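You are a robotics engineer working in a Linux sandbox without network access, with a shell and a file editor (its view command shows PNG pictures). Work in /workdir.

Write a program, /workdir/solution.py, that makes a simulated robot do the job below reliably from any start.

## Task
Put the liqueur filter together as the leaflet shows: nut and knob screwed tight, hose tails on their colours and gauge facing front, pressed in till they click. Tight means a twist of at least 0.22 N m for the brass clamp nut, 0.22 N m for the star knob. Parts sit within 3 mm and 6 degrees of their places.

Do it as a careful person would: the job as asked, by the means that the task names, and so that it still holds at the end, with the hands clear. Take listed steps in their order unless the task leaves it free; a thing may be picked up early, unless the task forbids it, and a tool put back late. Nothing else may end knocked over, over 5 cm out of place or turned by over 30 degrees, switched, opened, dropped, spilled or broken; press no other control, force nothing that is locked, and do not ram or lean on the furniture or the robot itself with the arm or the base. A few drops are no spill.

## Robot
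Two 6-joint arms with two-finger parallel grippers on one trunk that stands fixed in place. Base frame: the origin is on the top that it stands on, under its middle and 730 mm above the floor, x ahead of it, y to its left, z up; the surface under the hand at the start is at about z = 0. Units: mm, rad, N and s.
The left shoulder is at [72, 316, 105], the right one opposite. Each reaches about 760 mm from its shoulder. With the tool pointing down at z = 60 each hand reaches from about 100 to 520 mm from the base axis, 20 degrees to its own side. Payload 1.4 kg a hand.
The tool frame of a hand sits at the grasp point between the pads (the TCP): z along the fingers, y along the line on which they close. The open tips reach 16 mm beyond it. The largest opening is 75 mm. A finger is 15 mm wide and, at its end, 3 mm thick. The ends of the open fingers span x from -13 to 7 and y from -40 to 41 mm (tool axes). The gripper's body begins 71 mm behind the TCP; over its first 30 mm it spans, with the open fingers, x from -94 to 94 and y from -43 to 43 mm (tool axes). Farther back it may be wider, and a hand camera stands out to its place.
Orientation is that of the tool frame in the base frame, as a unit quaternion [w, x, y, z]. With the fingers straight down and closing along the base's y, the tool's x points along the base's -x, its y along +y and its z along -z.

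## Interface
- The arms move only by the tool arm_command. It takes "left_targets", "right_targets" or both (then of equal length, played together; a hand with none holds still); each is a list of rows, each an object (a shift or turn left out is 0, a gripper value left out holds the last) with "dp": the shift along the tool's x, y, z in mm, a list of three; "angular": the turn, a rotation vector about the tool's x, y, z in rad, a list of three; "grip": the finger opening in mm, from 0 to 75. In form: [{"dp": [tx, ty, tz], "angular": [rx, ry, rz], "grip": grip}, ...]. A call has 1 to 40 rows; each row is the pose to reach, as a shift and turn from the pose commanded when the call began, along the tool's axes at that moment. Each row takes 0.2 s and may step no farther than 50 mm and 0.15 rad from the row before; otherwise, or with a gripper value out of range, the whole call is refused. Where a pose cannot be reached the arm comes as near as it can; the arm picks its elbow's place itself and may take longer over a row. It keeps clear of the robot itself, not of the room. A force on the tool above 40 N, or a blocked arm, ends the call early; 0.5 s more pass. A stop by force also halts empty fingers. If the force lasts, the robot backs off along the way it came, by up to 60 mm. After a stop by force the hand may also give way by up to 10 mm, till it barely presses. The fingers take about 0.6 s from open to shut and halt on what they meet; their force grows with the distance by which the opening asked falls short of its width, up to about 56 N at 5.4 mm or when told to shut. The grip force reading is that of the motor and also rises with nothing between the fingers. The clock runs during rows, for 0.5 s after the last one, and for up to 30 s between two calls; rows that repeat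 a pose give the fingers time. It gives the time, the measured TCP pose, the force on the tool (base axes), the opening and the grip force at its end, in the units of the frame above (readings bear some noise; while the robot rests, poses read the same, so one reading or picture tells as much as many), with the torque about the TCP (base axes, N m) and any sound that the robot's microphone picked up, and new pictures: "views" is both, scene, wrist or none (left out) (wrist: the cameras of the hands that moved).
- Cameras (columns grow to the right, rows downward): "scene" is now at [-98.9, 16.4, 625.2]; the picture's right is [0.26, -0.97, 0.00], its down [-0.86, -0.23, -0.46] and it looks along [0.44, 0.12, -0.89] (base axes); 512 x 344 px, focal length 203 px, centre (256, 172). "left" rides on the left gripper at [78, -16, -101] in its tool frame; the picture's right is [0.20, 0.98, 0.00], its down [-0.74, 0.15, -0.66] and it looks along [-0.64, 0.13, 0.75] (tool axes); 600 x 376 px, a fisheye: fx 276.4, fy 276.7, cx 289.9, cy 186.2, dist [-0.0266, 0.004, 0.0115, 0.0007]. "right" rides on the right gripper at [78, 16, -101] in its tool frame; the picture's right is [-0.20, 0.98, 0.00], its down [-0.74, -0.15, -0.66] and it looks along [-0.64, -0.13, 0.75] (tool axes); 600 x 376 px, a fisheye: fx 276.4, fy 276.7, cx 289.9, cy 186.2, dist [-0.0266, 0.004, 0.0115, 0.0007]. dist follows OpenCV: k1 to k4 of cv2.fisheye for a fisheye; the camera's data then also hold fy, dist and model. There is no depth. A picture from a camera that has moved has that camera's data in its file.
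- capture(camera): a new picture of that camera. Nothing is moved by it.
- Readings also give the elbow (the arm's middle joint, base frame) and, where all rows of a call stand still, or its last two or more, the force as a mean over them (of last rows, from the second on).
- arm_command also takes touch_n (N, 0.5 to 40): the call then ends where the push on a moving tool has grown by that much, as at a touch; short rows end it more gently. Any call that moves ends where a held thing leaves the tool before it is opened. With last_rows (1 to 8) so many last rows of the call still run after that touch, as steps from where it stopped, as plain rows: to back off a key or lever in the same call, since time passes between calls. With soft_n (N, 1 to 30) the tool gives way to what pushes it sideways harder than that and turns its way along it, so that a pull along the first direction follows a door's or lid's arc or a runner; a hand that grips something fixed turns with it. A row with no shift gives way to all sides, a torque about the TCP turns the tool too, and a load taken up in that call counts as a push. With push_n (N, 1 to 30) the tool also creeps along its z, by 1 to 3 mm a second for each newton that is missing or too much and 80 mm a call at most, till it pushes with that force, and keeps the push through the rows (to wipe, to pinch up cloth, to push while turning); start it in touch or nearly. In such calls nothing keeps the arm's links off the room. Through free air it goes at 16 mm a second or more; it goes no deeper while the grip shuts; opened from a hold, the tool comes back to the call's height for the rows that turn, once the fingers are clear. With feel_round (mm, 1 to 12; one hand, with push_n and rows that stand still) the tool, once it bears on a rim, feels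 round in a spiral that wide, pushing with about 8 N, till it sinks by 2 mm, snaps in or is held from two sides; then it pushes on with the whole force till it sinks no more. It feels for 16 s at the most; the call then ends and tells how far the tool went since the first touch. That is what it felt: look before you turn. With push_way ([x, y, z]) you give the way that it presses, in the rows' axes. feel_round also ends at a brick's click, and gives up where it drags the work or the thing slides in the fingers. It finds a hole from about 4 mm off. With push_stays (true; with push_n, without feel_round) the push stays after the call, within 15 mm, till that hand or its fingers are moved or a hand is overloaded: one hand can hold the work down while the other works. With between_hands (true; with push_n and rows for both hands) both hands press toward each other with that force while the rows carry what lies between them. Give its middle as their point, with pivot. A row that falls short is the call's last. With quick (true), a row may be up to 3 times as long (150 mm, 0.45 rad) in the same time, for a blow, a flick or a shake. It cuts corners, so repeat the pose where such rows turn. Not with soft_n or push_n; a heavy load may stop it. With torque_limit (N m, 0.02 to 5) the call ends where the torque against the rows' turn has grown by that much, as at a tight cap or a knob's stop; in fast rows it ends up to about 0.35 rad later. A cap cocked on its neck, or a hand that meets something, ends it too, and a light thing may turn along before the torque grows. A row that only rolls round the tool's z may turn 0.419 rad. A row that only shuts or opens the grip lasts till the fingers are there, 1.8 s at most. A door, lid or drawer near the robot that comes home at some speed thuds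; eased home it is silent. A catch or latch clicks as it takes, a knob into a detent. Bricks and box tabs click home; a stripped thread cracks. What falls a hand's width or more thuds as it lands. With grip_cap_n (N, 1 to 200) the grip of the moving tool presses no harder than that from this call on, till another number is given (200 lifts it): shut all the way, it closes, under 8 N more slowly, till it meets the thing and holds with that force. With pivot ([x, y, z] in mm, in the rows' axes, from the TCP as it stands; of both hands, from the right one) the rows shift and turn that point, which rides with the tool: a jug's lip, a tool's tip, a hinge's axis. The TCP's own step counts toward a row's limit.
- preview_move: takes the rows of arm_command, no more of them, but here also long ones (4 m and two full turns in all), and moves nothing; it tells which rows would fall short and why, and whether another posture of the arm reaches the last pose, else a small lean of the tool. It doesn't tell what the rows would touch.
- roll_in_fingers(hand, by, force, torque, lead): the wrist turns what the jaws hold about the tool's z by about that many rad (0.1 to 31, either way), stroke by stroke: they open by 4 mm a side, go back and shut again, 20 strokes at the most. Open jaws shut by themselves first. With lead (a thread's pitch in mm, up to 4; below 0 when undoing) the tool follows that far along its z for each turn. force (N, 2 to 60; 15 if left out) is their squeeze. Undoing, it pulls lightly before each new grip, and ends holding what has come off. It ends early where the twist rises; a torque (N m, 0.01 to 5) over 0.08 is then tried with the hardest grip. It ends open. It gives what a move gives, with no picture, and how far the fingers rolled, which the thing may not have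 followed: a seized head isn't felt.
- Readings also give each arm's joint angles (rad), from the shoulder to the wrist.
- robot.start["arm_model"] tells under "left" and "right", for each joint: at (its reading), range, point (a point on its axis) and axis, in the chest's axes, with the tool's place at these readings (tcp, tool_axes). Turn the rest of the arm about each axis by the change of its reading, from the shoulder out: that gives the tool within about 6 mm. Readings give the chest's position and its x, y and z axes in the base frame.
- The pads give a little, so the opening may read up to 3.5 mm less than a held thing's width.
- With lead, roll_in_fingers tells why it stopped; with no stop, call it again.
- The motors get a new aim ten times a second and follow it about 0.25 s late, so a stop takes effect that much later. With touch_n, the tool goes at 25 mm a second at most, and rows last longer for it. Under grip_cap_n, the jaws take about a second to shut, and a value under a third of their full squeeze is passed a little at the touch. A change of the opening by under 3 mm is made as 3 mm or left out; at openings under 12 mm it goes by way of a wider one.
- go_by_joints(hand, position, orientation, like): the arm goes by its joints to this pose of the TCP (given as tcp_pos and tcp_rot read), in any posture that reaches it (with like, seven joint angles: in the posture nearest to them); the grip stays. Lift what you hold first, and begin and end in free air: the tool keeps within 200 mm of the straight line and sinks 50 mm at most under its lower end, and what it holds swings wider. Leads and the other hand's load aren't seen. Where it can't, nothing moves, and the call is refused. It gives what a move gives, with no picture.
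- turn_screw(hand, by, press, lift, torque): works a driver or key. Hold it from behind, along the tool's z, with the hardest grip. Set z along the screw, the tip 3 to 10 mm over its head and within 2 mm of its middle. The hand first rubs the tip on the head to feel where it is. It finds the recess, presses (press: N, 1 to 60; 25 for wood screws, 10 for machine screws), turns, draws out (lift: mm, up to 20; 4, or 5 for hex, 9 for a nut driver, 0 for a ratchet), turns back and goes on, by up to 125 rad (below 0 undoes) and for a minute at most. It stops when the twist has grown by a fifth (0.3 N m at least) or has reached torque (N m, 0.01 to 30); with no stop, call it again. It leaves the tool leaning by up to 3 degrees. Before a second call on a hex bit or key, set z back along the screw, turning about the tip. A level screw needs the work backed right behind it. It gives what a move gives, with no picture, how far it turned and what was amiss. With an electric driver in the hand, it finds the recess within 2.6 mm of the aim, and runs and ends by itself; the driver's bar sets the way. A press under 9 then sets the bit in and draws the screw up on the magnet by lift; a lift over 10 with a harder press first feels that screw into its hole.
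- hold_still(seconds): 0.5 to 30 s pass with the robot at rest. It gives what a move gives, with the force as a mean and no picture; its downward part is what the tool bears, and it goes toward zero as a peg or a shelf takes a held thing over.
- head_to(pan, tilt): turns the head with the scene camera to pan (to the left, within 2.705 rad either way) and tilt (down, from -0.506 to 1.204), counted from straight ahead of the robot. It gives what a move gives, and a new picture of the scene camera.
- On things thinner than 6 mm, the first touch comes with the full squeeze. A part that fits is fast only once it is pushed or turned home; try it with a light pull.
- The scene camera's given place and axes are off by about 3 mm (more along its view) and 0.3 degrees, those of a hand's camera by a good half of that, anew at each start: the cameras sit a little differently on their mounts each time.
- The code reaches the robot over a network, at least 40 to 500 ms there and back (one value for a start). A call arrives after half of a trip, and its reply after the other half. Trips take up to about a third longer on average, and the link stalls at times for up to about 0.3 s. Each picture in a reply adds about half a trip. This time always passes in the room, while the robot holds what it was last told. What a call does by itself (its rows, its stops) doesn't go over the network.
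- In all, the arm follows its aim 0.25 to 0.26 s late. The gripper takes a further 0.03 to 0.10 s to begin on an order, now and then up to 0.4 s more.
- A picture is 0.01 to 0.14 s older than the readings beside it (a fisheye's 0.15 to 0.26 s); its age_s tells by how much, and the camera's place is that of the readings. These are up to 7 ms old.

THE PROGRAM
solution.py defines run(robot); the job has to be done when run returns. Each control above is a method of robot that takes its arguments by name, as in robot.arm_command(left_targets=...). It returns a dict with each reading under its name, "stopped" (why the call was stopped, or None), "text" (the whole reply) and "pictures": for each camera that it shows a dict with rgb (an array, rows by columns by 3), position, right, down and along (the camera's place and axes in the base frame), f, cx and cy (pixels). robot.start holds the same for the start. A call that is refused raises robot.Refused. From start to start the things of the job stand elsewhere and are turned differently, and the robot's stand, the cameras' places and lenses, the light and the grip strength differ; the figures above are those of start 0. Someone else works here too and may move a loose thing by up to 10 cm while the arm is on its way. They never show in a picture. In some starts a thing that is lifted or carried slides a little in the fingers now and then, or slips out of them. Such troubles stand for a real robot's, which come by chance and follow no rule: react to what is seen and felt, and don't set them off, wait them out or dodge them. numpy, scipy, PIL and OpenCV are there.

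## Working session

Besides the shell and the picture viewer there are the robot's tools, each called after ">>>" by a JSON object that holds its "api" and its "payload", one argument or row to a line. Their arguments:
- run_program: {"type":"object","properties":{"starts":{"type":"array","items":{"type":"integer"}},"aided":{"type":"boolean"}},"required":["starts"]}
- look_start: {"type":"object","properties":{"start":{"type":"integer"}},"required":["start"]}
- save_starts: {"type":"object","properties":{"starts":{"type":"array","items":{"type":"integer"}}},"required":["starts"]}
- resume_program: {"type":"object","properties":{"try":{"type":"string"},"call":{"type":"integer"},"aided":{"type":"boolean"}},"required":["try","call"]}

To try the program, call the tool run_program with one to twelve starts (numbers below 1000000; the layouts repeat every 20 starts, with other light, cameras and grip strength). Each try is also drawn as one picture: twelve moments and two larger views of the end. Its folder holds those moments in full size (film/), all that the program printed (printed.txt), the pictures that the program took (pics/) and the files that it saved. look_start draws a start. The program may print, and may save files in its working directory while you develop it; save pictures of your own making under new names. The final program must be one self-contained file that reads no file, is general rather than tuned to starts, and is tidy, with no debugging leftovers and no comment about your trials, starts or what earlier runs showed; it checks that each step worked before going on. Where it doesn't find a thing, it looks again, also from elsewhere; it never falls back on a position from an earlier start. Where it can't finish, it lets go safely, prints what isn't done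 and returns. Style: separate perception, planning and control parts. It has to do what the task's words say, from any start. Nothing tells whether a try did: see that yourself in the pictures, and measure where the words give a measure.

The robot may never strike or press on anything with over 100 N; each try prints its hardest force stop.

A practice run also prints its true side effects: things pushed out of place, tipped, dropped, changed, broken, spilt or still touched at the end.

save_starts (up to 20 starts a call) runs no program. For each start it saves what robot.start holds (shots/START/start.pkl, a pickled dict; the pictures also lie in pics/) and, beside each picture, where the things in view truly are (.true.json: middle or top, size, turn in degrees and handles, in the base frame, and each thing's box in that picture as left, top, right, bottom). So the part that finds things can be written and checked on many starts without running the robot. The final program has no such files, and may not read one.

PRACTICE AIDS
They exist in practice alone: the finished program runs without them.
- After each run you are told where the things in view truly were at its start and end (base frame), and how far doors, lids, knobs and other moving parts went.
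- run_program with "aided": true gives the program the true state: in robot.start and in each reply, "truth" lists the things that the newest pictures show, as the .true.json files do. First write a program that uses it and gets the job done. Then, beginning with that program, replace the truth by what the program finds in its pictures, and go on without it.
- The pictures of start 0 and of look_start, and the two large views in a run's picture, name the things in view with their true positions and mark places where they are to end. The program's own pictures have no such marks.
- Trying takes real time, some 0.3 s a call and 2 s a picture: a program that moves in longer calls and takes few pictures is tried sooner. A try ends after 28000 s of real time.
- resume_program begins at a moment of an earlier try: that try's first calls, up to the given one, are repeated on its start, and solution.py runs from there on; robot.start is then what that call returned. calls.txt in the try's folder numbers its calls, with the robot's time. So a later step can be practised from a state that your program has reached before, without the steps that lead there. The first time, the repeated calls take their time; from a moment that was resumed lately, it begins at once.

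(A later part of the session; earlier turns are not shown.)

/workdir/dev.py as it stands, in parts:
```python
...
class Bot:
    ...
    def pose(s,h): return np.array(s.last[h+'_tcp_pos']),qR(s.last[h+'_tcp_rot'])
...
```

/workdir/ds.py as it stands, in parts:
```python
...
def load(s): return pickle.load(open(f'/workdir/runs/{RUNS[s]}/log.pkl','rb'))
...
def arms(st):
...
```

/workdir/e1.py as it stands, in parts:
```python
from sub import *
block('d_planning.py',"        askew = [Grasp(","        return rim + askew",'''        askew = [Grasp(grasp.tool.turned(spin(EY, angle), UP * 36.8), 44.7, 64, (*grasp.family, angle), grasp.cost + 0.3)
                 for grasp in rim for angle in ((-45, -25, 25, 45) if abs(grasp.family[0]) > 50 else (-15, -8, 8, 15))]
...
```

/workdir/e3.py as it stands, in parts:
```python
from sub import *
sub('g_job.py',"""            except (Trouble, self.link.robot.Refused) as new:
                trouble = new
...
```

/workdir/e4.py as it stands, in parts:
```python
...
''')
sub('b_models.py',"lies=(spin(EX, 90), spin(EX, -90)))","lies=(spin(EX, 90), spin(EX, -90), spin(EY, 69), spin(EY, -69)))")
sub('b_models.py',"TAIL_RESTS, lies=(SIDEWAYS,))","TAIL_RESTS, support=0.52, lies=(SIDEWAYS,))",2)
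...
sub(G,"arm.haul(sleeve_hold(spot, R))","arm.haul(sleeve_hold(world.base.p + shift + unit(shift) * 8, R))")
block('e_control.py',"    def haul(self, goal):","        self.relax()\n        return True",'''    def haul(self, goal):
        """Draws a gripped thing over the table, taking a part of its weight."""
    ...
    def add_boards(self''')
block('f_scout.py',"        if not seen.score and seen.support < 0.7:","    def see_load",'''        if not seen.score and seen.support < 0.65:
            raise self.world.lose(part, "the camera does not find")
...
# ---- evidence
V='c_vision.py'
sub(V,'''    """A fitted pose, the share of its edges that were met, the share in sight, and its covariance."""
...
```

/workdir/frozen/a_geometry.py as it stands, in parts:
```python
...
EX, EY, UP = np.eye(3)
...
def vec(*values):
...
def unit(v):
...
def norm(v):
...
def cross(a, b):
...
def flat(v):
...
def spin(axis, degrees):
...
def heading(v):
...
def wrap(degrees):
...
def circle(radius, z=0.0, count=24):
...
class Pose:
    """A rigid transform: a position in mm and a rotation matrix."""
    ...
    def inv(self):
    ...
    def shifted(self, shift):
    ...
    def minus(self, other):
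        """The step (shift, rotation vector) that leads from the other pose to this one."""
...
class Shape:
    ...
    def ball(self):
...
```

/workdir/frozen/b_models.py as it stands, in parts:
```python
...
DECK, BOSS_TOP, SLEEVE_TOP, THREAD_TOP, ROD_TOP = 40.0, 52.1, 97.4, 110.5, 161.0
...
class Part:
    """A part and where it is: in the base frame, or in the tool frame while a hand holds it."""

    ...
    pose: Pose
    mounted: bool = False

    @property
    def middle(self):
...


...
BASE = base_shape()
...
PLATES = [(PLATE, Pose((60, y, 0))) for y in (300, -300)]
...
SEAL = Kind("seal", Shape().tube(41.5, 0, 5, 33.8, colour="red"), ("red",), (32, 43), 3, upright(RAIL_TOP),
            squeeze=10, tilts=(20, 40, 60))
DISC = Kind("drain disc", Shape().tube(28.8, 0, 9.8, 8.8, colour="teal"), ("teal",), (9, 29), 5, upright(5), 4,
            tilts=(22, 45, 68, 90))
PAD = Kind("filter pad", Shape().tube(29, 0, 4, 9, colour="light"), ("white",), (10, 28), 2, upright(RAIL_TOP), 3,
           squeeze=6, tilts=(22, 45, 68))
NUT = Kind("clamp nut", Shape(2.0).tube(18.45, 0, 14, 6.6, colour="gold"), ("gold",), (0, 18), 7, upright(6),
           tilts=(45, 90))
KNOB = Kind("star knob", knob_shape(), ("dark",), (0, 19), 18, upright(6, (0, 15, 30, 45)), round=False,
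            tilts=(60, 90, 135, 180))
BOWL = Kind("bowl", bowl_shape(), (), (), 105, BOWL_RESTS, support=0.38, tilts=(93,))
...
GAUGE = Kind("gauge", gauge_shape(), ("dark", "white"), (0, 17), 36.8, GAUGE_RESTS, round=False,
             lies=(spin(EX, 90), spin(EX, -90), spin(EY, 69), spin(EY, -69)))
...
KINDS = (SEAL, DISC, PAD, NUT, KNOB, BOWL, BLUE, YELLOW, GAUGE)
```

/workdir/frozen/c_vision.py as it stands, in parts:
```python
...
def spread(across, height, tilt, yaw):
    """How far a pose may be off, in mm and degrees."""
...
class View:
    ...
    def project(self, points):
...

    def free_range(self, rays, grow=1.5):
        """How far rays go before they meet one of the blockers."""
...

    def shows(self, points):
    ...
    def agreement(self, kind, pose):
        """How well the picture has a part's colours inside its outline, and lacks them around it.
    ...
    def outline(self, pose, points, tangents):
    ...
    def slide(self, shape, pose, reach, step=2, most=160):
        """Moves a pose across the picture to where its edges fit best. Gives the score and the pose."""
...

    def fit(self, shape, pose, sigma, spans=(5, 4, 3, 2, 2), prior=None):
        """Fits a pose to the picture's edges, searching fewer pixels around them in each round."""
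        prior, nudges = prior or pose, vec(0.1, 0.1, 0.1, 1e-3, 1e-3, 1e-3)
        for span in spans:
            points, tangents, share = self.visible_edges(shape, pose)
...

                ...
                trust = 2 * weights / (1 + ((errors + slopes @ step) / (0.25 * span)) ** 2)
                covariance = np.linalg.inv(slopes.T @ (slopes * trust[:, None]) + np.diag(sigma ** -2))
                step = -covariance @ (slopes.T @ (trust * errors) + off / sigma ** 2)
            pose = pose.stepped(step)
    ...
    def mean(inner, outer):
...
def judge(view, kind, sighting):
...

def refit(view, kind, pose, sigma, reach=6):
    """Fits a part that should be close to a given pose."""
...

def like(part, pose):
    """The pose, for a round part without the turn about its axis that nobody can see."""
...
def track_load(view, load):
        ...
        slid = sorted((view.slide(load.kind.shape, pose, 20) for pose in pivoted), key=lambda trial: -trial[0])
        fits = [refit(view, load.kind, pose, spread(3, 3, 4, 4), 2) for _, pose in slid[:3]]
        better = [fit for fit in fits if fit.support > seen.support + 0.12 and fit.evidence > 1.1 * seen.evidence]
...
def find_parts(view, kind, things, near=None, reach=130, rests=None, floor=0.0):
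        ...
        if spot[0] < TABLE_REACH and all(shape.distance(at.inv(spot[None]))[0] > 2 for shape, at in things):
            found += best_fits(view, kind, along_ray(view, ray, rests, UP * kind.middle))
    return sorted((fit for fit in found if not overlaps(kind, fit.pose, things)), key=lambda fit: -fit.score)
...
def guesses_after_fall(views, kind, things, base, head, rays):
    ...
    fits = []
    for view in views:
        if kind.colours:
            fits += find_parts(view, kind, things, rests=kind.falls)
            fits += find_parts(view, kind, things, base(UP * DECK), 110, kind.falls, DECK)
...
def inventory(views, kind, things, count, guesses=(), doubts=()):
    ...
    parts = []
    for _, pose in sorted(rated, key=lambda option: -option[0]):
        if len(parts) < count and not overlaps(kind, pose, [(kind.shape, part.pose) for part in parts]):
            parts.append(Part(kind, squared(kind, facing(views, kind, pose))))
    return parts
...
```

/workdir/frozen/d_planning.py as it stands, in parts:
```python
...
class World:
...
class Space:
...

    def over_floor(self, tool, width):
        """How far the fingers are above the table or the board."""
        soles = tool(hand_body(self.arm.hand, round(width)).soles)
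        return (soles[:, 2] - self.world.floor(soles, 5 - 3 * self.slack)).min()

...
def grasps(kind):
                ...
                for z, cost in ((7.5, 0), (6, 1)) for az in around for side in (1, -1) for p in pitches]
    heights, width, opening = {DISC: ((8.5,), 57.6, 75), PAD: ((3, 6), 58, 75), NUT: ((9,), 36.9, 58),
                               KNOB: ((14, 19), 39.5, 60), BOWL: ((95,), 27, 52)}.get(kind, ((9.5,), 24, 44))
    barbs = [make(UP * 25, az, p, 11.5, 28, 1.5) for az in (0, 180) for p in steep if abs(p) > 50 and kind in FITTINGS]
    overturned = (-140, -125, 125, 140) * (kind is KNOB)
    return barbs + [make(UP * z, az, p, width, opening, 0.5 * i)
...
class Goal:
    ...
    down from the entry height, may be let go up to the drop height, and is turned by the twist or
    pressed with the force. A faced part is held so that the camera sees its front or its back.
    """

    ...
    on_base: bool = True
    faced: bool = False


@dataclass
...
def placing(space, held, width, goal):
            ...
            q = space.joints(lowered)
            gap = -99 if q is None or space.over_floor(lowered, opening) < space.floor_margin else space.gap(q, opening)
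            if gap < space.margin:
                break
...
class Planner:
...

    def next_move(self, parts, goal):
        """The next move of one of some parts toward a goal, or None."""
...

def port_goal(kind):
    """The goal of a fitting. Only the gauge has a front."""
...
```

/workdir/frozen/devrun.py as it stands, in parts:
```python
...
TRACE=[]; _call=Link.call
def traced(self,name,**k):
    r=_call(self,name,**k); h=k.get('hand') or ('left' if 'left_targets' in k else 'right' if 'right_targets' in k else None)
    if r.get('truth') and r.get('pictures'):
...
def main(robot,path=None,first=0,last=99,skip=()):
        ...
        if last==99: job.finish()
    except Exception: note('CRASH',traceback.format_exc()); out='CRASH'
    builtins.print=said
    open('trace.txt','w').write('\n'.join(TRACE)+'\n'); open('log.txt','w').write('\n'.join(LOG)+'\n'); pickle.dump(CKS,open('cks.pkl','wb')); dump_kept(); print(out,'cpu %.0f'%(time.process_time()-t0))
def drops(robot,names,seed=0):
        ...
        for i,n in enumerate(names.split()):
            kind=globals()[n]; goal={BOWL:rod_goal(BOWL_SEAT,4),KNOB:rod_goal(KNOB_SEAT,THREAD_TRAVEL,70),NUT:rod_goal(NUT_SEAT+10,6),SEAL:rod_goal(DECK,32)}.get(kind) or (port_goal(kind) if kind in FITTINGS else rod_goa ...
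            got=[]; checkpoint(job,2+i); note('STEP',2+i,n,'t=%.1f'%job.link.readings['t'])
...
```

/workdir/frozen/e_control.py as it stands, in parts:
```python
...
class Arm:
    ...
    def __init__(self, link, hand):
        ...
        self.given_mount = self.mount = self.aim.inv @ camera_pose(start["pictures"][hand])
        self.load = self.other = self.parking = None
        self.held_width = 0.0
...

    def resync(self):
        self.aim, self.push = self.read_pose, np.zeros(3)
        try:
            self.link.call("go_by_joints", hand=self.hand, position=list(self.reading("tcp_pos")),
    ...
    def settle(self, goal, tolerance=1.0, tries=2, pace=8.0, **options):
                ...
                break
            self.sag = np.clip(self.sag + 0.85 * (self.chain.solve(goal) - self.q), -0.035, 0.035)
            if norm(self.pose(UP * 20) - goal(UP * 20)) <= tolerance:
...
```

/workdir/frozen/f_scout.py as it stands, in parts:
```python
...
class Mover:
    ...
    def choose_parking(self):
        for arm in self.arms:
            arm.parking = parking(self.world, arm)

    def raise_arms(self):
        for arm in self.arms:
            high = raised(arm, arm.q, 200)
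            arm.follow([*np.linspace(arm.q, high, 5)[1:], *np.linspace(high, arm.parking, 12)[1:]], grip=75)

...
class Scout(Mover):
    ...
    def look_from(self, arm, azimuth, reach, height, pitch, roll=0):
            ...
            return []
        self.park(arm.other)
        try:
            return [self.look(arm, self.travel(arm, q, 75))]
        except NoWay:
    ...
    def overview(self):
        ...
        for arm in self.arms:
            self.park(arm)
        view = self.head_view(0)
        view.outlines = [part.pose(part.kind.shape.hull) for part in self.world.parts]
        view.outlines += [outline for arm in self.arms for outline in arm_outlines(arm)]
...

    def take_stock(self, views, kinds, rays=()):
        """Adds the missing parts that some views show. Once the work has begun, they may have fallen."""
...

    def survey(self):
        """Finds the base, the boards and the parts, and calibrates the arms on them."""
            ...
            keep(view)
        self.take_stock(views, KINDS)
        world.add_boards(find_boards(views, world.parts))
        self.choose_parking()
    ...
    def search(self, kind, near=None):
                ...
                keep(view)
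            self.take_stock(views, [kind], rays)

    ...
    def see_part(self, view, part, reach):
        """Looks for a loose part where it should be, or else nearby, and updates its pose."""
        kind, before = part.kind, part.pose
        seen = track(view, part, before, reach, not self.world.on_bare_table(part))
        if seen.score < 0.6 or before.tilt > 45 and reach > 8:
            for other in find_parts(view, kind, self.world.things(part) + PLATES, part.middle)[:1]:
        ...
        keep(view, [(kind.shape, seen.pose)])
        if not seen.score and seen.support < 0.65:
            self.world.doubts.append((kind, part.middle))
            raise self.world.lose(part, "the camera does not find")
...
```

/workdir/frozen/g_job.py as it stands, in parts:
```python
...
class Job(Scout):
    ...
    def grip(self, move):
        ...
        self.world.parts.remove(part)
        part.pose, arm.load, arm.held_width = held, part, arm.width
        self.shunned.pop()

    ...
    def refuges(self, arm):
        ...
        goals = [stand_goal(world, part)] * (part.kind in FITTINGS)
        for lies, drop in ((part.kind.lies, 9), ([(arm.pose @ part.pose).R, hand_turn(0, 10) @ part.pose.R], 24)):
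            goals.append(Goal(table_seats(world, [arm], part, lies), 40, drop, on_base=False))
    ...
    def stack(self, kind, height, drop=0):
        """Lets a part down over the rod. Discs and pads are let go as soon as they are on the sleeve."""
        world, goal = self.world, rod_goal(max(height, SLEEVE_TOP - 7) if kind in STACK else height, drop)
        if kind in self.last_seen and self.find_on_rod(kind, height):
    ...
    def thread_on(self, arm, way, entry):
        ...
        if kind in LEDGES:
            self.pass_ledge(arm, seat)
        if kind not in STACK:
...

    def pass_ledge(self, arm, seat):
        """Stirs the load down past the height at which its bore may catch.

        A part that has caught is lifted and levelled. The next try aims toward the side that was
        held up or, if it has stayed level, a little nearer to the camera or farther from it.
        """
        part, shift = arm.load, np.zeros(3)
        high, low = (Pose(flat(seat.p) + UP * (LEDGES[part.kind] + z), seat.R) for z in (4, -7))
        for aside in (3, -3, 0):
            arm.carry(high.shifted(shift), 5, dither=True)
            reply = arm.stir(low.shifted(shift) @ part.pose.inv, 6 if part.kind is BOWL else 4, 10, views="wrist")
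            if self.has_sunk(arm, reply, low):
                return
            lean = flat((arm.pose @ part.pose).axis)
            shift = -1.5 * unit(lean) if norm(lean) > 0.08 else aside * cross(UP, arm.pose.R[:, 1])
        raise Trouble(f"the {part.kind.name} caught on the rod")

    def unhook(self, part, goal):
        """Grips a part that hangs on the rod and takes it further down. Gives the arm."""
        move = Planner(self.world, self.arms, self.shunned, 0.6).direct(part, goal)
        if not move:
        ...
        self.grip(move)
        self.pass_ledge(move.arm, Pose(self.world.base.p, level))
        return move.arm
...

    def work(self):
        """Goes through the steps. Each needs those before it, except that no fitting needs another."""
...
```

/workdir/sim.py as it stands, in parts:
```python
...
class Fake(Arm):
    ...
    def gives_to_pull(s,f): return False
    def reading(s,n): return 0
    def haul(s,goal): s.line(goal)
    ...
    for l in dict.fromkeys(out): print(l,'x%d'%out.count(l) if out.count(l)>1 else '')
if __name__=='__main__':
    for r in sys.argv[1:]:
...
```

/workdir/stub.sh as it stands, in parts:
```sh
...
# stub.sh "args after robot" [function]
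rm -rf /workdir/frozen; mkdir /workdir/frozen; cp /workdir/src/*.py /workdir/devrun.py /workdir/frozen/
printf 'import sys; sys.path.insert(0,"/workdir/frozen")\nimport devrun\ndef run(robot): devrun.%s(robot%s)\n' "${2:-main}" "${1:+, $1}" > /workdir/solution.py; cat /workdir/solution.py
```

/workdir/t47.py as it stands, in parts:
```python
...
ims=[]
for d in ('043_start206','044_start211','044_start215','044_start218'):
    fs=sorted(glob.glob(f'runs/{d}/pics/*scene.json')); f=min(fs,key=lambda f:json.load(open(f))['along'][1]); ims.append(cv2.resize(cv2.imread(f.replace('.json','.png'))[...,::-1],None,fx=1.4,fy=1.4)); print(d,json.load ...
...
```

```bash
cd /workdir; python3 - <<'E'
import devrun,re,glob; from devrun import *
for d in sorted(glob.glob('runs/046*'))+['runs/044_start217']:
    C=pickle.load(open(d+'/cks.pkl','rb'))
    for h in (0,1):
        out=[]
        for i in (0,1,2,9):
            if i in C:
                job=restore(None,d,i); a=job.arms[h]; out.append(a.read_pose.minus(a.aim)*DEG)
        print(d[-3:],h,job.link.start[a.hand+'_tcp_rot'],*out[:3])
E
```

```text
240 0 [0.0, -0.003, 1.0, 0.008] [-1.   2.8 -0.   0.2  0.6 -0.1] [ 1.7 -3.8 -1.6 -0.6  0.1 -0.3] [-4.6 -2.1 -1.8 -0.5  0.7 -0.3]
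240 1 [-0.004, 0.001, 1.0, 0.003] [ 0.   1.5 -0.4  0.4  0.7  0.1] [-1.   1.8  1.9 -0.2 -0.1  0.5] [-1.   1.8  1.9 -0.2 -0.1  0.5]
244 0 [-0.005, 0.0, 1.0, -0.004] [ 0.5 -1.4 -0.4 -0.5  0.3 -0.3] [-2.2 -2.8 -2.4 -0.7  0.6  0.5] [-2.1 -2.8 -2.3 -0.7  0.6  0.5]
244 1 [-0.008, 0.001, 1.0, 0.003] [ 0.   1.4 -0.3  0.3  0.3 -0.3] [ 1.7 -2.2  1.9 -0.4 -0.8 -0.3] [ 4.  -0.4  0.1  0.2 -0.1  0.6]
245 0 [-0.007, 0.0, 1.0, -0.004] [ 2.  -1.4 -0.8 -0.1  0.2  0.1] [-4.6 -1.6 -3.1 -0.4  0.5  0.1] [ 0.8 -3.1 -3.1 -0.4 -0.1 -0.6]
245 1 [-0.01, -0.001, 1.0, 0.004] [1.4 1.7 0.9 0.3 0.7 0.2] [ 2.8 -2.2  0.1  0.  -0.5 -0.2] [-2.6  0.5 -0.4 -0.5 -0.  -0. ]
247 0 [-0.004, 0.0, 1.0, -0.003] [-0.   0.5 -0.3 -0.   0.2  0.1] [-2.5 -1.1 -4.2 -1.   0.8  0.4] [ 0.6 -0.4 -3.4 -0.2  0.5  0.2]
247 1 [-0.007, 0.001, 1.0, 0.003] [ 1.9  1.3 -0.   0.4  0.8  0.1] [ 0.6 -3.9  0.4 -0.4  0.3  0.3] [-0.5  0.9 -0.9 -0.4 -0.   0.2]
249 0 [-0.008, 0.0, 1.0, -0.003] [ 0.  -0.2 -0.2 -0.4  0.5  0.1] [-4.1 -2.  -1.2 -0.5  0.6  0.3] [-4.1 -2.  -1.2 -0.5  0.6  0.3]
249 1 [-0.006, 0.001, 1.0, 0.004] [ 0.5  2.8 -0.   0.4  0.8  0.3] [ 1.6 -3.5  2.6 -1.  -0.9 -0.7] [-0.4  1.1  0.  -0.4 -0.  -0. ]
253 0 [0.0, -0.001, 1.0, -0.003] [ 1.2 -2.1  0.2 -0.4  0.5 -0.9] [-5.6 -2.6 -2.1 -0.9  0.3  0.2] [-5.5 -2.6 -2.1 -0.9  0.3  0.2]
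253 1 [-0.009, 0.0, 1.0, 0.003] [0.8 0.1 0.2 0.2 0.4 0.3] [ 0.9 -1.3 -1.8 -0.   0.1  0.3] [-0.3  0.1  0.1 -0.2  0.2 -0. ]
217 0 [-0.003, -0.003, 1.0, 0.003] [-2.7  0.9  0.7 -0.2  0.5 -0.1] [ 0.6 -3.2 -0.2 -0.8 -0.4 -0.9] [-0.2  0.3 -0.9  0.4  0.1  0.3]
217 1 [-0.011, 0.001, 1.0, 0.004] [-0.1  1.2 -0.6  0.5  0.3 -0.1] [-0.5  0.8  0.1 -0.2  0.2 -0. ] [-0.5  0.8  0.1 -0.2  0.2 -0. ]
```

```bash
cd /workdir; python3 - <<'E'
import devrun,re,glob; from devrun import *
for d in ['runs/046_start244','runs/044_start217','runs/044_start212']:
    C=pickle.load(open(d+'/cks.pkl','rb'))
    for h in (0,1):
        print(d[-3:],h,*[(lambda a:a.read_pose.minus(a.aim)*DEG)(restore(None,d,i).arms[h]) for i in (11,13,15,17) if i in C])
E
awk '$2>1740 && $2<1771' runs/046_start244/trace.txt | cut -c1-120; grep " off " runs/046_start244/log.txt | awk '$1>3750' | head -12 | tr '\n' ';'; sed -n '448,450p' runs/046_start244/calls.txt | cut -c1-300
```

```text
244 0 [ 1.2 -0.  -8.   0.6  0.8 -0.1] [ 0.4 -1.8  0.1  0.1  0.6 -0.3] [ 0.9  0.4 -5.6  0.8  0.4  0.4] [-1.7 -0.3 -9.7  0.8  1.1  0.3]
244 1 [ 3.8 -0.5 -0.1  0.2 -0.1  0.6] [ 1.9  3.7  3.3  0.4 -0.1  0.2] [ 4.  -1.7 -5.1  0.2  0.6  1.2] [ 2.2 -0.4 -9.9  0.6  2.2  1.4]
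217 0 [ 0.5  0.7 -4.6  0.6  0.8 -0.3]
217 1 [-0.4  0.6  0.2 -0.3  0.1 -0. ]
212 0 [-1.6 -0.2  0.4 -0.1 -0.1 -0.1] [ 0.7 -0.2 -0.5 -0.2  0.5 -0. ] [-0.5  1.2  0.3  0.  -0.2  0.3] [-1.2  1.6 -4.5 -0.   0.9 -0.2]
212 1 [-3.3  0.2 -2.1 -0.5  0.5  0.5] [-4.4  2.6 -3.7 -0.   0.1  0.6] [-1.9  0.6 -5.6 -0.5  1.1  0.9] [ 0.8  3.  -5.1 -0.5  0.7  1.7]
440 1743.1 arm_ r n22  -> p[ 285.  -356.9  116.2] w64.8 g0 F[-2.5  0.1 -1.3] T[-0.01, 0.02, 0.0]  
441 1747.9 arm_ r n19  -> p[ 273.9 -356.3   82.8] w64.8 g0 F[-1.1 -0.1 -1. ] T[-0.01, -0.02, 0.02]  
442 1751.7 arm_ r n15  -> p[ 274.2 -355.    85.9] w64.8 g0 F[-0.6  0.3 -0.3] T[0.01, -0.06, -0.01]  
443 1756.3 arm_ r n19  -> p[ 268.2 -355.    61.1] w64.8 g0 F[-0.8 -0.1 -0.6] T[0.01, -0.01, -0.03]  
444 1758.0 arm_ r n1 {'grip_cap_n': 30.0} -> p[ 268.1 -355.3   61.3] w44.0 g30 F[ 0.9 -1.4 -0.2] T[-0.03, 0.05, -0.02]  
445 1759.9 arm_ r n6  -> p[ 267.9 -355.1   85.4] w44.0 g30 F[-0.6 -0.8 -1.8] T[-0.01, -0.04, -0.01]  
446 1761.5 arm_ r n1 {'grip_cap_n': 200} -> p[ 268.4 -355.3   86.8] w43.7 g59 F[-0.7  0.2 -1.2] T[-0.02, -0.04, -0.01]  
447 1763.4 arm_ r n4  -> p[ 268.3 -355.1  115. ] w43.7 g58 F[ 0.2  0.5 -1.2] T[-0.05, -0.06, -0.01]  
448 1766.5 arm_ r n12  -> p[176.4 -69.  224.1] w43.7 g59 F[-0.1  0.6 -1.8] T[-0.05, -0.01, -0.03]  
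 3774 off [-2.3 -0.  -1.6  0.6  0.4 -0.2]; 3778 off [ 0.5  0.4 -0.3  0.2 -0.1  0.2]; 3855 off [-2.5  1.  -0.7 -0.7  0.4  0. ]; 3859 off [ 0.2 -0.9  2.6 -0.3  0.4  0. ]; 3863 off [ 1.3 -0.6 -0.2  0.1 -0.1 -0.1]; 3867 off [ 0.5  1.5 -2.   0.2 -0.3 -0.2]; 3954 off [-7.3  1.3  1.1  2.2  0.6  2.1]; 3958 off [-3.4 -2.   1.4  0.7 -0.1 -0.5]; 3962 off [-0.3  1.3 -0.1 -0.2 -0.1  0.4]; 3966 off [ 2.1 -0.8 -1.7  0.7  0.3 -0.3]; 3983 off [-0.  -1.5  0.3 -0.6  0.   0. ]; 3987 off [ 0.1  0.4  1.   0.1 -0.   0.1];448 1763.4 s arm_command
449 1766.5 s arm_command
450 1771.0 s arm_command
```

```bash
cd /workdir; cat > t50.py <<'E'
import devrun,re,glob; from devrun import *
from dev import sheet
rows=[]; prof=[]
for d in sorted(glob.glob('runs/046*')):
    K=load_kept(d)[:125]; L=open(d+'/log.txt').read().split('\n')
    for l in L:
        if (' load ' in l or ' see ' in l) and '#' in l:
            i=int(l.split('#')[1].split()[0])
            if i>=len(K): break
            X=K[i][5]; nm,p=X['items'][0]
            if nm!='drain disc': continue
            v=kept_view(K[i]); s=unit(p.p-v.pose.p)
            F=[refit(v,DISC,p.shifted(s*k),spread(2.5,2.5,.5,.8),3) for k in (0,-5,5,-9)]
            b=int(np.argmax([f.support for f in F])); rows.append((F[0].support,F[b].support,(F[b].pose.p-p.p)@s,'load' in l))
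            if F[b].support>.85:
                P=F[b].pose; g=v.rgb.astype(np.float32).mean(-1); r=np.arange(6,32,.25); o=[]
                for x in r:
                    pts=P(circle(x,9.8,90)); u=v.project(pts[v.shows(pts)]).astype(np.float32); o.append(cv2.remap(g,u[None,:,0],u[None,:,1],1).mean())
                if 'load' in l: prof.append(np.array(o)/np.mean(o))
R=np.array(rows)
for ld in (0,1):
    A=R[R[:,3]==ld]; B=A[A[:,1]-A[:,0]>.04]; print(len(A),len(B)); np.set_printoptions(precision=2); print(B[:12,:3].T, np.sort(A[:,1])[:12])
print(' '.join('%.2f:%.2f'%(a,b) for a,b in zip(r,np.mean(prof,0)))[::1])
E
python3 t50.py; python3 show.py 046s240:99,102+046s249:101 3 480
```

```text
46 3
[[ 0.75  0.71  0.73]
 [ 0.87  0.82  0.82]
 [-5.2  -4.36 -4.73]] [0.73 0.75 0.78 0.82 0.82 0.83 0.84 0.87 0.87 0.88 0.88 0.88]
145 7
[[ 0.73  0.73  0.79  0.69  0.69  0.67  0.65]
 [ 0.92  0.91  0.83  0.87  0.81  0.8   0.7 ]
 [-4.71 -4.86 -0.49 -4.29 -4.19 -4.47  4.2 ]] [0.68 0.68 0.69 0.7  0.7  0.7  0.7  0.7  0.7  0.71 0.71 0.71]
6.00:0.97 6.25:0.96 6.50:0.93 6.75:0.91 7.00:0.89 7.25:0.87 7.50:0.86 7.75:0.87 8.00:0.88 8.25:0.90 8.50:0.91 8.75:0.91 9.00:0.92 9.25:0.94 9.50:0.98 9.75:1.02 10.00:1.04 10.25:1.05 10.50:1.05 10.75:1.03 11.00:0.99 11.25:0.93 11.50:0.88 11.75:0.85 12.00:0.84 12.25:0.85 12.50:0.86 12.75:0.85 13.00:0.84 13.25:0.87 13.50:0.91 13.75:0.97 14.00:1.01 14.25:1.04 14.50:1.06 14.75:1.07 15.00:1.06 15.25:1.04 15.50:1.00 15.75:0.94 16.00:0.88 16.25:0.85 16.50:0.85 16.75:0.85 17.00:0.85 17.25:0.83 17.50:0.83 17.75:0.85 18.00:0.90 18.25:0.96 18.50:1.00 18.75:1.03 19.00:1.05 19.25:1.06 19.50:1.06 19.75:1.04 20.00:1.00 20.25:0.94 20.50:0.89 20.75:0.86 21.00:0.85 21.25:0.85 21.50:0.84 21.75:0.83 22.00:0.83 22.25:0.85 22.50:0.89 22.75:0.94 23.00:0.98 23.25:1.00 23.50:1.02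 23.75:1.03 24.00:1.03 24.25:1.02 24.50:0.99 24.75:0.94 25.00:0.89 25.25:0.87 25.50:0.86 25.75:0.85 26.00:0.83 26.25:0.81 26.50:0.82 26.75:0.84 27.00:0.89 27.25:0.94 27.50:0.98 27.75:1.01 28.00:1.04 28.25:1.08 28.50:1.15 28.75:1.23 29.00:1.31 29.25:1.38 29.50:1.43 29.75:1.46 30.00:1.48 30.25:1.49 30.50:1.50 30.75:1.52 31.00:1.52 31.25:1.53 31.50:1.53 31.75:1.54
```

View /workdir/v/a.png

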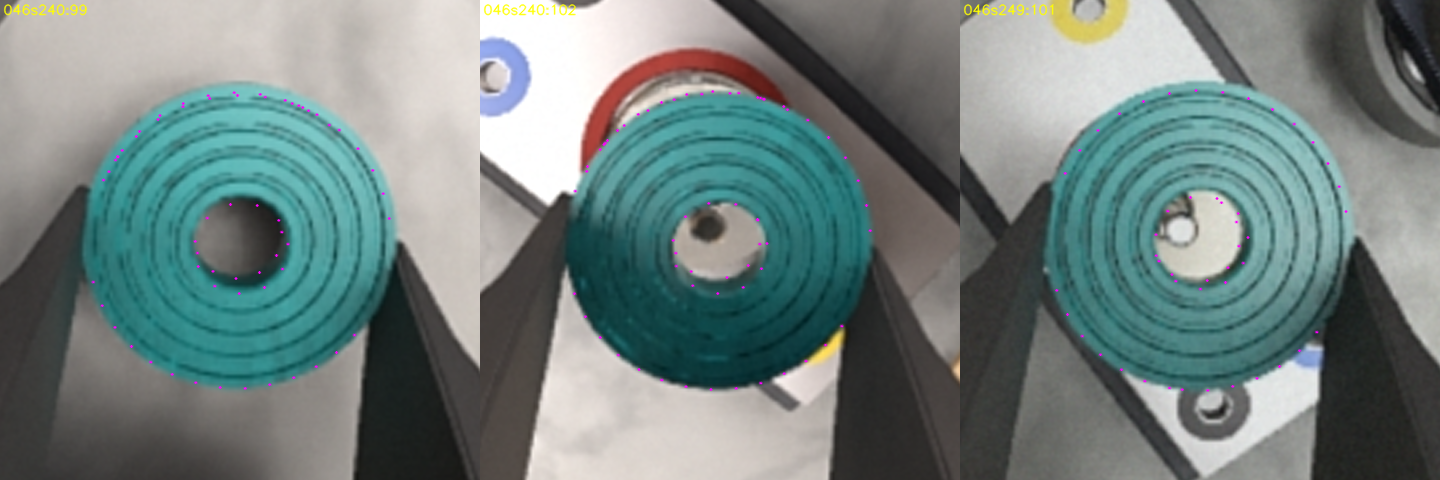

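```bash
cd /workdir; cp -r src src_046; python3 - <<'E'
from sub import *
V,P,C,S,J,M='c_vision.py','d_planning.py','e_control.py','f_scout.py','g_job.py','b_models.py'
# fits with a prior in other axes; second start for the disc
sub(V,'''    def fit(self, shape, pose, sigma, spans=(5, 4, 3, 2, 2), prior=None):
        """Fits a pose to the picture's edges, searching fewer pixels around them in each round."""
        prior, nudges = prior or pose, vec(0.1, 0.1, 0.1, 1e-3, 1e-3, 1e-3)
''','''    def fit(self, shape, pose, sigma, spans=(5, 4, 3, 2, 2), prior=None, axes=np.eye(3)):
        """Fits a pose to the picture's edges, searching fewer pixels around them in each round.

        Sigma tells how far the pose may be from the prior one, along and about some axes.
        """
        prior, nudges = prior or pose, vec(0.1, 0.1, 0.1, 1e-3, 1e-3, 1e-3)
        root = np.kron(np.eye(2), axes) / sigma
        certainty = root @ root.T
''')
sub(V,"+ np.diag(sigma ** -2))","+ certainty)")
sub(V,"+ off / sigma ** 2)","+ certainty @ off)")
block(V,'def refit(','def like(','''def refit(view, kind, pose, sigma, reach=6, axes=np.eye(3)):
    """Fits a part that should be close to a pose. A disc is also tried nearer, as its last groove can pass for its rim."""
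    guesses = [pose] + [pose.shifted(unit(view.pose.p - pose.p) * 5)] * (kind is DISC)
    starts = [view.slide(kind.shape, guess, reach, 1 if reach < 8 else 2)[1] for guess in guesses]
    fits = [view.fit(kind.shape, start, sigma, (4, 3, 3, 2, 2), pose, axes) for start in starts]
    seen = max(fits, key=lambda fit: fit.support)
    seen.pose = facing([view], kind, seen.pose)
    return judge(view, kind, seen)


''')
sub(V,"fits = [refit(view, load.kind, pose, spread(3, 3, 4, 4), 2) for _, pose in slid[:3]]",
"sigma = np.r_[3, 3, 3, np.radians([2 * tilt, 4, 2 * tilt])]\n        fits = [refit(view, load.kind, pose, sigma, 2, view.tool.R) for _, pose in slid[:3]]")
sub(V,"found += best_fits(view, kind, along_ray(view, ray, rests, UP * kind.middle))",
"guesses = along_ray(view, ray, rests, UP * kind.middle)\n            guesses += along_ray(view, ray, [rest for rest in rests if kind is GAUGE and rest.tilt < 10], UP * 52)\n            found += best_fits(view, kind, guesses)")
sub(M,"squeeze=6,","squeeze=14,")
sub(P,"PAD: ((3, 6), 58, 75)","PAD: ((3, 4.4, 6), 58, 75)")
sub(P,'''    pressed with the force. A faced part is held so that the camera sees its front or its back.
''','''    pressed with the force. A faced part is held so that the camera sees its front or its back. The
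    fingers have to stay above the bed.
''')
sub(P,"    faced: bool = False\n","    faced: bool = False\n    bed: float = 0.0\n")
sub(P,'''    def over_floor(self, tool, width):
        """How far the fingers are above the table or the board."""''','''    def over_floor(self, tool, width, bed=0.0):
        """How far the fingers are above the table, the board or some other bed."""''')
sub(P,"return (soles[:, 2] - self.world.floor(soles, 5 - 3 * self.slack)).min()","return (soles[:, 2] - np.maximum(self.world.floor(soles, 5 - 3 * self.slack), bed)).min()")
sub(P,'''            gap = -99 if q is None or space.over_floor(lowered, opening) < space.floor_margin else space.gap(q, opening)
''','''            reached = q is not None and space.over_floor(lowered, opening, goal.bed) >= space.floor_margin
            gap = space.gap(q, opening) if reached else -99
''')
sub(P,'''def port_goal(''','''def stack_goal(kind, height):
    """The goal of a disc or a pad: on the sleeve, with room for the fingertips over the stack."""
    return replace(rod_goal(max(height + (3.7 if kind is PAD else 1), SLEEVE_TOP - 5), 0), bed=height)


def port_goal(''')
sub(J,"rod_goal(max(height, SLEEVE_TOP - 7) if kind in STACK else height, drop)","stack_goal(kind, height) if kind in STACK else rod_goal(height, drop)")
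block(J,"        A part that has caught is lifted","    def unhook",'''        A part that has caught is lifted and levelled. The next try aims toward the side that was
        held up or, if it has stayed level, a little nearer to the camera or farther from it.
        Where the seat lies just below the ledge, only a lean tells that the part has caught.
        """
        part, shift, ledge = arm.load, np.zeros(3), LEDGES[arm.load.kind]
        high, low = (Pose(flat(seat.p) + UP * z, seat.R) for z in (ledge + 4, max(ledge - 7, height - 2)))
        for aside in (3, -3, 0):
            arm.carry(high.shifted(shift), 5, dither=True)
            sink = high.p[2] - low.p[2] - 1
            reply = arm.stir(low.shifted(shift) @ part.pose.inv, 6 if part.kind is BOWL else 4, sink, views="wrist")
            sunk, lean = self.has_sunk(arm, reply, low), flat((arm.pose @ part.pose).axis)
            if sunk or height > ledge - 4.5 and norm(lean) < 0.06:
                return
            shift = -1.5 * unit(lean) if norm(lean) > 0.06 else aside * cross(UP, arm.pose.R[:, 1])
        raise Trouble(f"the {part.kind.name} caught on the rod")

''')
sub(J,'''    def pass_ledge(self, arm, seat):
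        """Stirs the load down past the height at which its bore may catch.''','''    def pass_ledge(self, arm, seat, height):
        """Stirs the load down toward a height, past the ledge on which its bore may catch.''')
sub(J,"self.pass_ledge(arm, seat)","self.pass_ledge(arm, seat, way.seat.p[2])")
sub(J,"Pose(self.world.base.p, level))","Pose(self.world.base.p, level), goal.seats[0].p[2])")
sub(J,'''        self.park(arm.other)
        self.shunned.append''','''        self.park(arm.other)
        arm.resync()
        self.shunned.append''')
sub(J,'''        self.park(arm)
        if arm.load and not self.see_load''','''        self.park(arm)
        arm.resync()
        if arm.load and not self.see_load''')
sub(C,'''    def resync(self):
''','''    def resync(self):
        """Makes the commanded pose known again. Rows are relative to it, so its reckoning drifts."""
''')
sub(C,"-0.035, 0.035)","-0.05, 0.05)")
block(J,'''        for arm in self.arms:
            if arm.load:
                self.attempt("set down''','    def work','''        for arm in self.arms:
            self.attempt("take the hand clear", lambda: self.free_hand(arm))
        for arm in self.arms:
            self.attempt("set down a part", lambda: arm.load and self.put_down(arm, *self.refuges(arm)))
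            self.attempt("take the hand clear", lambda: self.park(arm))

''')
sub(S,'''        kind, before = part.kind, part.pose
        seen = track(''','''        kind, before = part.kind, part.pose
        view.blockers.append((BASE, self.world.base))
        seen = track(''')
sub(S,'''        if not seen.score and seen.support < 0.65:
''','''        coloured = kind.colours and seen.support > 0.4 and view.agreement(kind, seen.pose) > 0.6
        if not (seen.score or seen.support > 0.65 or coloured):
''')
E
cat > t51.py <<'E'
import devrun,re,glob; from devrun import *
def ridged(v,pose):
    z=9.8*(pose.inv(v.pose.p)[2]>5)
    pts=np.vstack([circle(r,z,60) for r in np.arange(12,25.1,.5)]); ok=v.shows(pose(pts)); pts=pts[ok]
    px,n=v.outline(pose,pts,unit(np.cross(UP,pts))); c,r=px.round().astype(int).T
    g=np.stack([G[r,c].mean(-1) for G in v.gradients],1)
    return np.abs((g*n).sum(1)).mean()/np.abs(np.cross(g,n)).mean()
R={}
for d in sorted(glob.glob('runs/04[2-6]*')):
    K=load_kept(d)[:125]; L=open(d+'/log.txt').read().split('\n')
    for l in L:
        if (' see ' in l) and '#' in l:
            i=int(l.split('#')[1].split()[0])
            if i>=len(K): break
            X=K[i][5]; nm,p=X['items'][0]
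            if nm in('drain disc','filter pad'):
                v=kept_view(K[i]); R.setdefault((nm,norm(p.p-v.pose.p)>175),[]).append(ridged(v,p.shifted(-UP*5.8*(nm[0]=='f'))))
np.set_printoptions(precision=2)
for k,v in R.items(): print(k,len(v),np.sort(v)[:5],np.median(v),np.sort(v)[-5:])
E
python3 t51.py 2>&1 | grep -v -i "deprec\|return np"
```

```text
('drain disc', True) 35 [2.58 2.72 3.2  3.6  3.72] 5.2756172853037056 [7.04 7.11 7.16 7.53 8.1 ]
('drain disc', False) 34 [2.87 3.05 3.84 3.92 4.23] 5.618104543896365 [8.01 8.13 8.22 8.39 9.2 ]
('filter pad', True) 32 [0.59 0.71 0.77 0.77 0.77] 0.9939302410182681 [1.22 1.45 1.46 1.48 2.32]
('filter pad', False) 31 [0.64 0.64 0.65 0.68 0.71] 0.9077911110262493 [1.36 1.5  1.7  1.95 2.04]
```

```bash
cd /workdir; python3 - <<'E'
from sub import *
V,P,C,S,J,M='c_vision.py','d_planning.py','e_control.py','f_scout.py','g_job.py','b_models.py'
sub(P,"* (kind is KNOB)","* (kind in (KNOB, DISC))")
E
cat > t_flip.py <<'E'
import sys; from sim import *
import sim as SM
RUNS=['046_start240','046_start245','046_start247','046_start249','046_start253','044_start217','044_start212','044_start215']
def case(kind,tilts,seed):
    r=np.random.default_rng(seed); job,_=sim('runs/'+RUNS[seed%len(RUNS)],2,last=0); w=job.world
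    order=[SEAL,PAD,DISC,NUT,BOWL,KNOB]; gone=order[:order.index(kind)] if kind in order else order
    part=w.loose(kind)[0]; w.parts=[p for p in w.parts if p.kind not in gone and p.kind is not kind]
    if BOWL in gone: w.parts.append(Part(BOWL,w.base@Pose(UP*BOWL_SEAT),True))
    elif DISC in gone: w.parts+=[Part(DISC,w.base@Pose(UP*z),True) for z in (52,66,80,94)]
    if KNOB in gone: w.parts.append(Part(KNOB,w.base@Pose(UP*KNOB_SEAT),True))
    while True:
        p=flat(part.pose.p+(w.base.p-part.pose.p)*r.uniform(0,1))+flat(r.normal(size=3)*50)
        R=spin(UP,r.uniform(0,360))@(spin(EY,r.choice(tilts)) if tilts else kind.lies[r.integers(len(kind.lies))])
        P=Pose(p-flat(R@kind.shape.ball[0]),R); H=P(kind.shape.hull); fl=w.floor(H); P=P.shifted(UP*(fl-H[:,2]).max())
        if 60<p[0]<470 and p[1]>w.wall+70 and np.ptp(fl)==0 and all(s.gap(a.inv(P(kind.shape.skin)))>1 for s,a in w.things()+w.fixtures): break
    part.pose=P; w.parts.append(part); LOG.clear(); t=time.time()
    goal={BOWL:rod_goal(BOWL_SEAT,4),KNOB:rod_goal(KNOB_SEAT,THREAD_TRAVEL,70),NUT:rod_goal(NUT_SEAT+10,6),DISC:stack_goal(DISC,52)}.get(kind) or port_goal(kind)
    try: job.fetch(kind,goal); ok='ok'
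    except Trouble as e: ok=str(e)[:28]
    return ok=='ok','%d %s az%d t%d %s %s %.0fs'%(seed,p[:2].round(),wrap(heading(P.axis)),P.tilt,ok,[' '.join(l.split(']')[1].split()[:3]+l.split()[-1:]) for l in LOG if 'plan' in l],time.time()-t)
if __name__=='__main__':
    kind=globals()[sys.argv[1]]; tilts=eval(sys.argv[2]); n=0; S=eval(sys.argv[3])
    for seed in S:
        ok,s=case(kind,tilts,seed); n+=ok
        if not ok or len(sys.argv)>4: print(s.replace("'",""),flush=True)
    print(kind.name,tilts,n,'of',len(S))
E
(timeout 280 python3 t_flip.py KNOB "(180,)" "range(6)" v; timeout 250 python3 t_flip.py DISC "(180,)" "range(5)" v) > /tmp/a.txt 2>&1 & (timeout 500 python3 t_flip.py BOWL "(93,)" "range(10)" v) > /tmp/b.txt 2>&1; wait; cat /tmp/a.txt /tmp/b.txt | cut -c1-200
```

```text
0 [205. 224.] az-125 t180 no hand can take the star kn [] 48s
Traceback (most recent call last):
  File "/workdir/t_flip.py", line 24, in <module>
    ok,s=case(kind,tilts,seed); n+=ok
         ~~~~^^^^^^^^^^^^^^^^^
  File "/workdir/t_flip.py", line 18, in case
    try: job.fetch(kind,goal); ok='ok'
         ~~~~~~~~~^^^^^^^^^^^
  File "/workdir/src/g_job.py", line 144, in fetch
    self.take(move)
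    ~~~~~~~~~^^^^^^
  File "/workdir/src/g_job.py", line 72, in take
    self.grip(move)
    ~~~~~~~~~^^^^^^
  File "/workdir/sim.py", line 31, in grip
    def grip(s,move): move.arm.want=move.grasp.width; move.part.shaken=0; s.was=(move.part.kind,move.part.pose); Job.grip(s,move)
                                                                                                                 ~~~~~~~~^^^^^^^^
  File "/workdir/src/g_job.py", line 51, in grip
    arm.resync()
    ~~~~~~~~~~^^
  File "/workdir/src/e_control.py", line 87, in resync
    self.aim, self.push = self.read_pose, np.zeros(3)
                          ^^^^^^^^^^^^^^
  File "/workdir/src/e_control.py", line 50, in read_pose
    w, x, y, z = self.reading("tcp_rot")
    ^^^^^^^^^^
TypeError: cannot unpack non-iterable int object
0 [421. 298.] az-138 t180 no hand can take the drain d [] 46s
1 [329. 110.] az112 t180 no hand can take the drain d [] 32s
2 [ 355. -150.] az37 t180 no hand can take the drain d [] 42s
3 [280. 105.] az-94 t180 no hand can take the drain d [] 31s
4 [387.   4.] az154 t180 no hand can take the drain d [] 28s
drain disc (180,) 0 of 5
Traceback (most recent call last):
  File "/workdir/t_flip.py", line 24, in <module>
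    ok,s=case(kind,tilts,seed); n+=ok
         ~~~~^^^^^^^^^^^^^^^^^
  File "/workdir/t_flip.py", line 18, in case
    try: job.fetch(kind,goal); ok='ok'
         ~~~~~~~~~^^^^^^^^^^^
  File "/workdir/src/g_job.py", line 144, in fetch
    self.take(move)
    ~~~~~~~~~^^^^^^
  File "/workdir/src/g_job.py", line 72, in take
    self.grip(move)
    ~~~~~~~~~^^^^^^
  File "/workdir/sim.py", line 31, in grip
    def grip(s,move): move.arm.want=move.grasp.width; move.part.shaken=0; s.was=(move.part.kind,move.part.pose); Job.grip(s,move)
                                                                                                                 ~~~~~~~~^^^^^^^^
  File "/workdir/src/g_job.py", line 51, in grip
    arm.resync()
    ~~~~~~~~~~^^
  File "/workdir/src/e_control.py", line 87, in resync
    self.aim, self.push = self.read_pose, np.zeros(3)
                          ^^^^^^^^^^^^^^
  File "/workdir/src/e_control.py", line 50, in read_pose
    w, x, y, z = self.reading("tcp_rot")
    ^^^^^^^^^^
TypeError: cannot unpack non-iterable int object
```

```bash
cd /workdir; python3 - <<'E'
from sub import *
V,P,C,S,J,M='c_vision.py','d_planning.py','e_control.py','f_scout.py','g_job.py','b_models.py'
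sub(P,"* (kind in (KNOB, DISC))","* (kind is KNOB)")
sub(V,'''    for _, pose in sorted(rated, key''','''    for rating, pose in sorted(rated, key''')
sub(V,"parts.append(Part(kind, squared(kind, facing(views, kind, pose))))","parts.append(Part(kind, squared(kind, facing(views, kind, pose)), sure=rating > 0.55))")
sub(M,"    mounted: bool = False\n","    mounted: bool = False\n    sure: bool = True\n")
block(S,"    def take_stock(","    def survey",'''    def take_stock(self, views, kind, rays=()):
        """Adds the missing parts of a kind that some views show. An unsure find gets a closer look first.

        Once the work has begun, the parts may have fallen.
        """
        world, examined = self.world, []
        things, doubts = world.things() + PLATES, [place for other, place in world.doubts if other is kind]
        while True:
            views = [view.hidden_by(BASE, world.base) for view in views]
            guesses = guesses_after_fall(views, kind, things, world.base, self.earlier, rays) if self.earlier else ()
            found = inventory(views, kind, things, self.missing(kind), guesses, doubts)
            note("found", kind.name, [(part.middle, round(part.pose.tilt)) for part in found])
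            unsure = [part.middle for part in found if not part.sure and all(norm(part.middle - p) > 30 for p in examined)]
            if not unsure or len(examined) == 3:
                break
            examined.append(unsure[0])
            views += self.look_at(unsure[0], (-5, 7))
        world.parts += found

''')
sub(S,"        self.take_stock(views, KINDS)\n","        for kind in filter(self.missing, KINDS):\n            self.take_stock(views, kind)\n")
sub(S,"self.take_stock(views, [kind], rays)","self.take_stock(views, kind, rays)")
sub(S,"view.blockers.append((BASE, self.world.base))\n        seen = track(view,","seen = track(view.hidden_by(BASE, self.world.base),")
sub(V,'''    for view in views:
        view.blockers.append((BASE, base))
''','''    views = [view.hidden_by(BASE, base) for view in views]
''')
sub(V,'''    def free_range(self''','''    def hidden_by(self, shape, pose):
        """Counts a thing, once, among the blockers. Gives the view."""
        self.blockers = [blocker for blocker in self.blockers if blocker[0] is not shape] + [(shape, pose)]
        return self

    def free_range(self''')
sub(J,"        part.pose, arm.load, arm.held_width = held, part, arm.width\n","        arm.load, arm.held_width, arm.taken_from, part.pose = part, arm.width, part.pose, held\n")
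sub(C,"self.load = self.other = self.parking = None","self.load = self.taken_from = self.other = self.parking = None")
block(J,"        for lies, drop in ((part.kind.lies","    def next_move",'''        as_held = [arm.taken_from.R, (arm.pose @ part.pose).R, hand_turn(0, 10) @ part.pose.R]
        for lies, drop in ((part.kind.lies, 9), (as_held, 24)):
            goals.append(Goal(table_seats(world, [arm], part, lies), 40, drop, on_base=False))
        return goals

''')
s=open('sim.py').read().replace("    def reading(s,n)","    def resync(s): pass\n    def reading(s,n)"); open('sim.py','w').write(s)
s=open('devrun.py').read()
s=s.replace("def traced(self,name,**k):\n","class TooLong(BaseException): pass\nLIMIT=[2500]\ndef traced(self,name,**k):\n    if self.readings['t']>LIMIT[0] or sum('TROUBLE' in l for l in LOG[max(i for i,l in enumerate(['STEP']+LOG) if 'STEP' in l):])>=5: raise TooLong()\n")
s=s.replace("    except Exception: note('CRASH',traceback.format_exc()); out='CRASH'","    except TooLong: out='CUT'; checkpoint(job,50)\n    except Exception: note('CRASH',traceback.format_exc()); out='CRASH'")
s=s.replace("    except Exception: note('CRASH',traceback.format_exc())\n","    except BaseException: note('CRASH',traceback.format_exc())\n")
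s=s.replace("rod_goal(SLEEVE_TOP-7,0)","stack_goal(kind,52)")
open('devrun.py','w').write(s)
E
cat > t43.py <<'E'
import devrun,sys,glob,re; from devrun import *
T=pickle.load(open('truth0.pkl','rb'))
for d in sys.argv[2:]:
    K=load_kept(d)
    if not K: continue
    l=next(l for l in open(d+'/log.txt') if 'errors' in l and '#' in l); V=[kept_view(k) for k in K[:int(l.split('#')[-1])+1]]
    w=restore(None,d,1).world; V=[v.hidden_by(BASE,w.base) for v in V]; tr=[x for k in K[:3] for x in k[5]['truth'] or []]; out=[]
    for kind in [globals()[n] for n in sys.argv[1].split(',')]:
        LOG.clear(); P=inventory(V,kind,[(BASE,w.base)]+PLATES,kind.count); r=sorted([float(x.split()[-2]) for x in LOG])[::-1]
        TT=T[int(d.split('start')[1])%20]; TT=TT if isinstance(TT,list) else TT.values()
        out.append('%s %s err%s'%(kind.name[:5],r[:kind.count+2],[round(min(norm(p.middle-vec(*x['centre'])) for x in TT if x['name']==RN[kind])) for p in P]))
    print(d[5:],*out,flush=True)
E
python3 t43.py GAUGE,BOWL,BLUE runs/046* runs/044_start21[18] > /tmp/a.txt 2>&1 & python3 t43.py GAUGE,BOWL,BLUE runs/042* runs/043_start210 runs/045_start229 > /tmp/b.txt 2>&1; wait; cat /tmp/a.txt /tmp/b.txt | cut -c1-170
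```

```text
046_start240 gauge [0.78, 0.72, 0.18] err[6] bowl [0.57, 0.41, 0.11] err[1] blue  [0.75, 0.11] err[4]
046_start244 gauge [0.76, 0.25, 0.17] err[4] bowl [0.58, 0.16, 0.14] err[4] blue  [0.72] err[4]
046_start245 gauge [0.42, 0.1, 0.09] err[2] bowl [0.59, 0.23, 0.03] err[4] blue  [0.68, 0.45, 0.19] err[16]
046_start247 gauge [0.78, 0.25, 0.15] err[6] bowl [0.15, 0.12, 0.1] err[] blue  [0.7, 0.27, 0.13] err[3]
046_start249 gauge [0.78, 0.28, 0.27] err[5] bowl [0.62, 0.38, 0.06] err[4] blue  [0.77] err[5]
046_start253 gauge [0.68, 0.39, 0.09] err[5] bowl [0.35, 0.12, 0.05] err[25] blue  [0.49, 0.12, 0.11] err[5]
044_start211 gauge [0.76, 0.41, 0.17] err[4] bowl [0.57, 0.17, 0.05] err[3] blue  [0.75] err[5]
044_start218 gauge [0.77, 0.59, 0.18] err[7] bowl [0.54, 0.54, 0.09] err[21] blue  [0.37, 0.35, 0.17] err[2]
042_start100 gauge [0.79, 0.11, 0.1] err[4] bowl [0.59, 0.53, 0.14] err[17] blue  [0.75] err[3]
042_start104 gauge [0.78, 0.1, 0.0] err[3] bowl [0.61, 0.18, 0.14] err[2] blue  [0.66, 0.56] err[3]
042_start105 gauge [0.64, 0.1, 0.0] err[3] bowl [0.47, 0.0, 0.0] err[2] blue  [0.65, 0.45, 0.44] err[11]
042_start107 gauge [0.77, 0.14, 0.08] err[5] bowl [0.09, 0.07, 0.05] err[] blue  [0.72, 0.37, 0.36] err[2]
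042_start116 gauge [0.72, 0.51, 0.34] err[5] bowl [0.59, 0.0, 0.0] err[17] blue  [0.7, 0.17, 0.17] err[4]
042_start119 gauge [0.76, 0.24, 0.0] err[3] bowl [0.58, 0.28, 0.07] err[5] blue  [0.74, 0.74] err[12]
043_start210 gauge [0.79, 0.09, 0.0] err[6] bowl [0.6, 0.13, 0.1] err[2] blue  [0.77] err[7]
Traceback (most recent call last):
  File "/workdir/t43.py", line 7, in <module>
    w=restore(None,d,1).world; V=[v.hidden_by(BASE,w.base) for v in V]; tr=[x for k in K[:3] for x in k[5]['truth'] or []]; out=[]
      ~~~~~~~^^^^^^^^^^
  File "/workdir/devrun.py", line 74, in restore
    st,rd,A,W=pickle.loads(pickle.load(open(path+'/cks.pkl','rb'))[index]); up=lambda p:p and Part([k for k in KINDS if k.name==p[0]][0],p[1],p[2])
                           ~~~~~~~~~~~~~~~~~~~~~~~~~~~~~~~~~~~~~~~^^^^^^^
KeyError: 1
```

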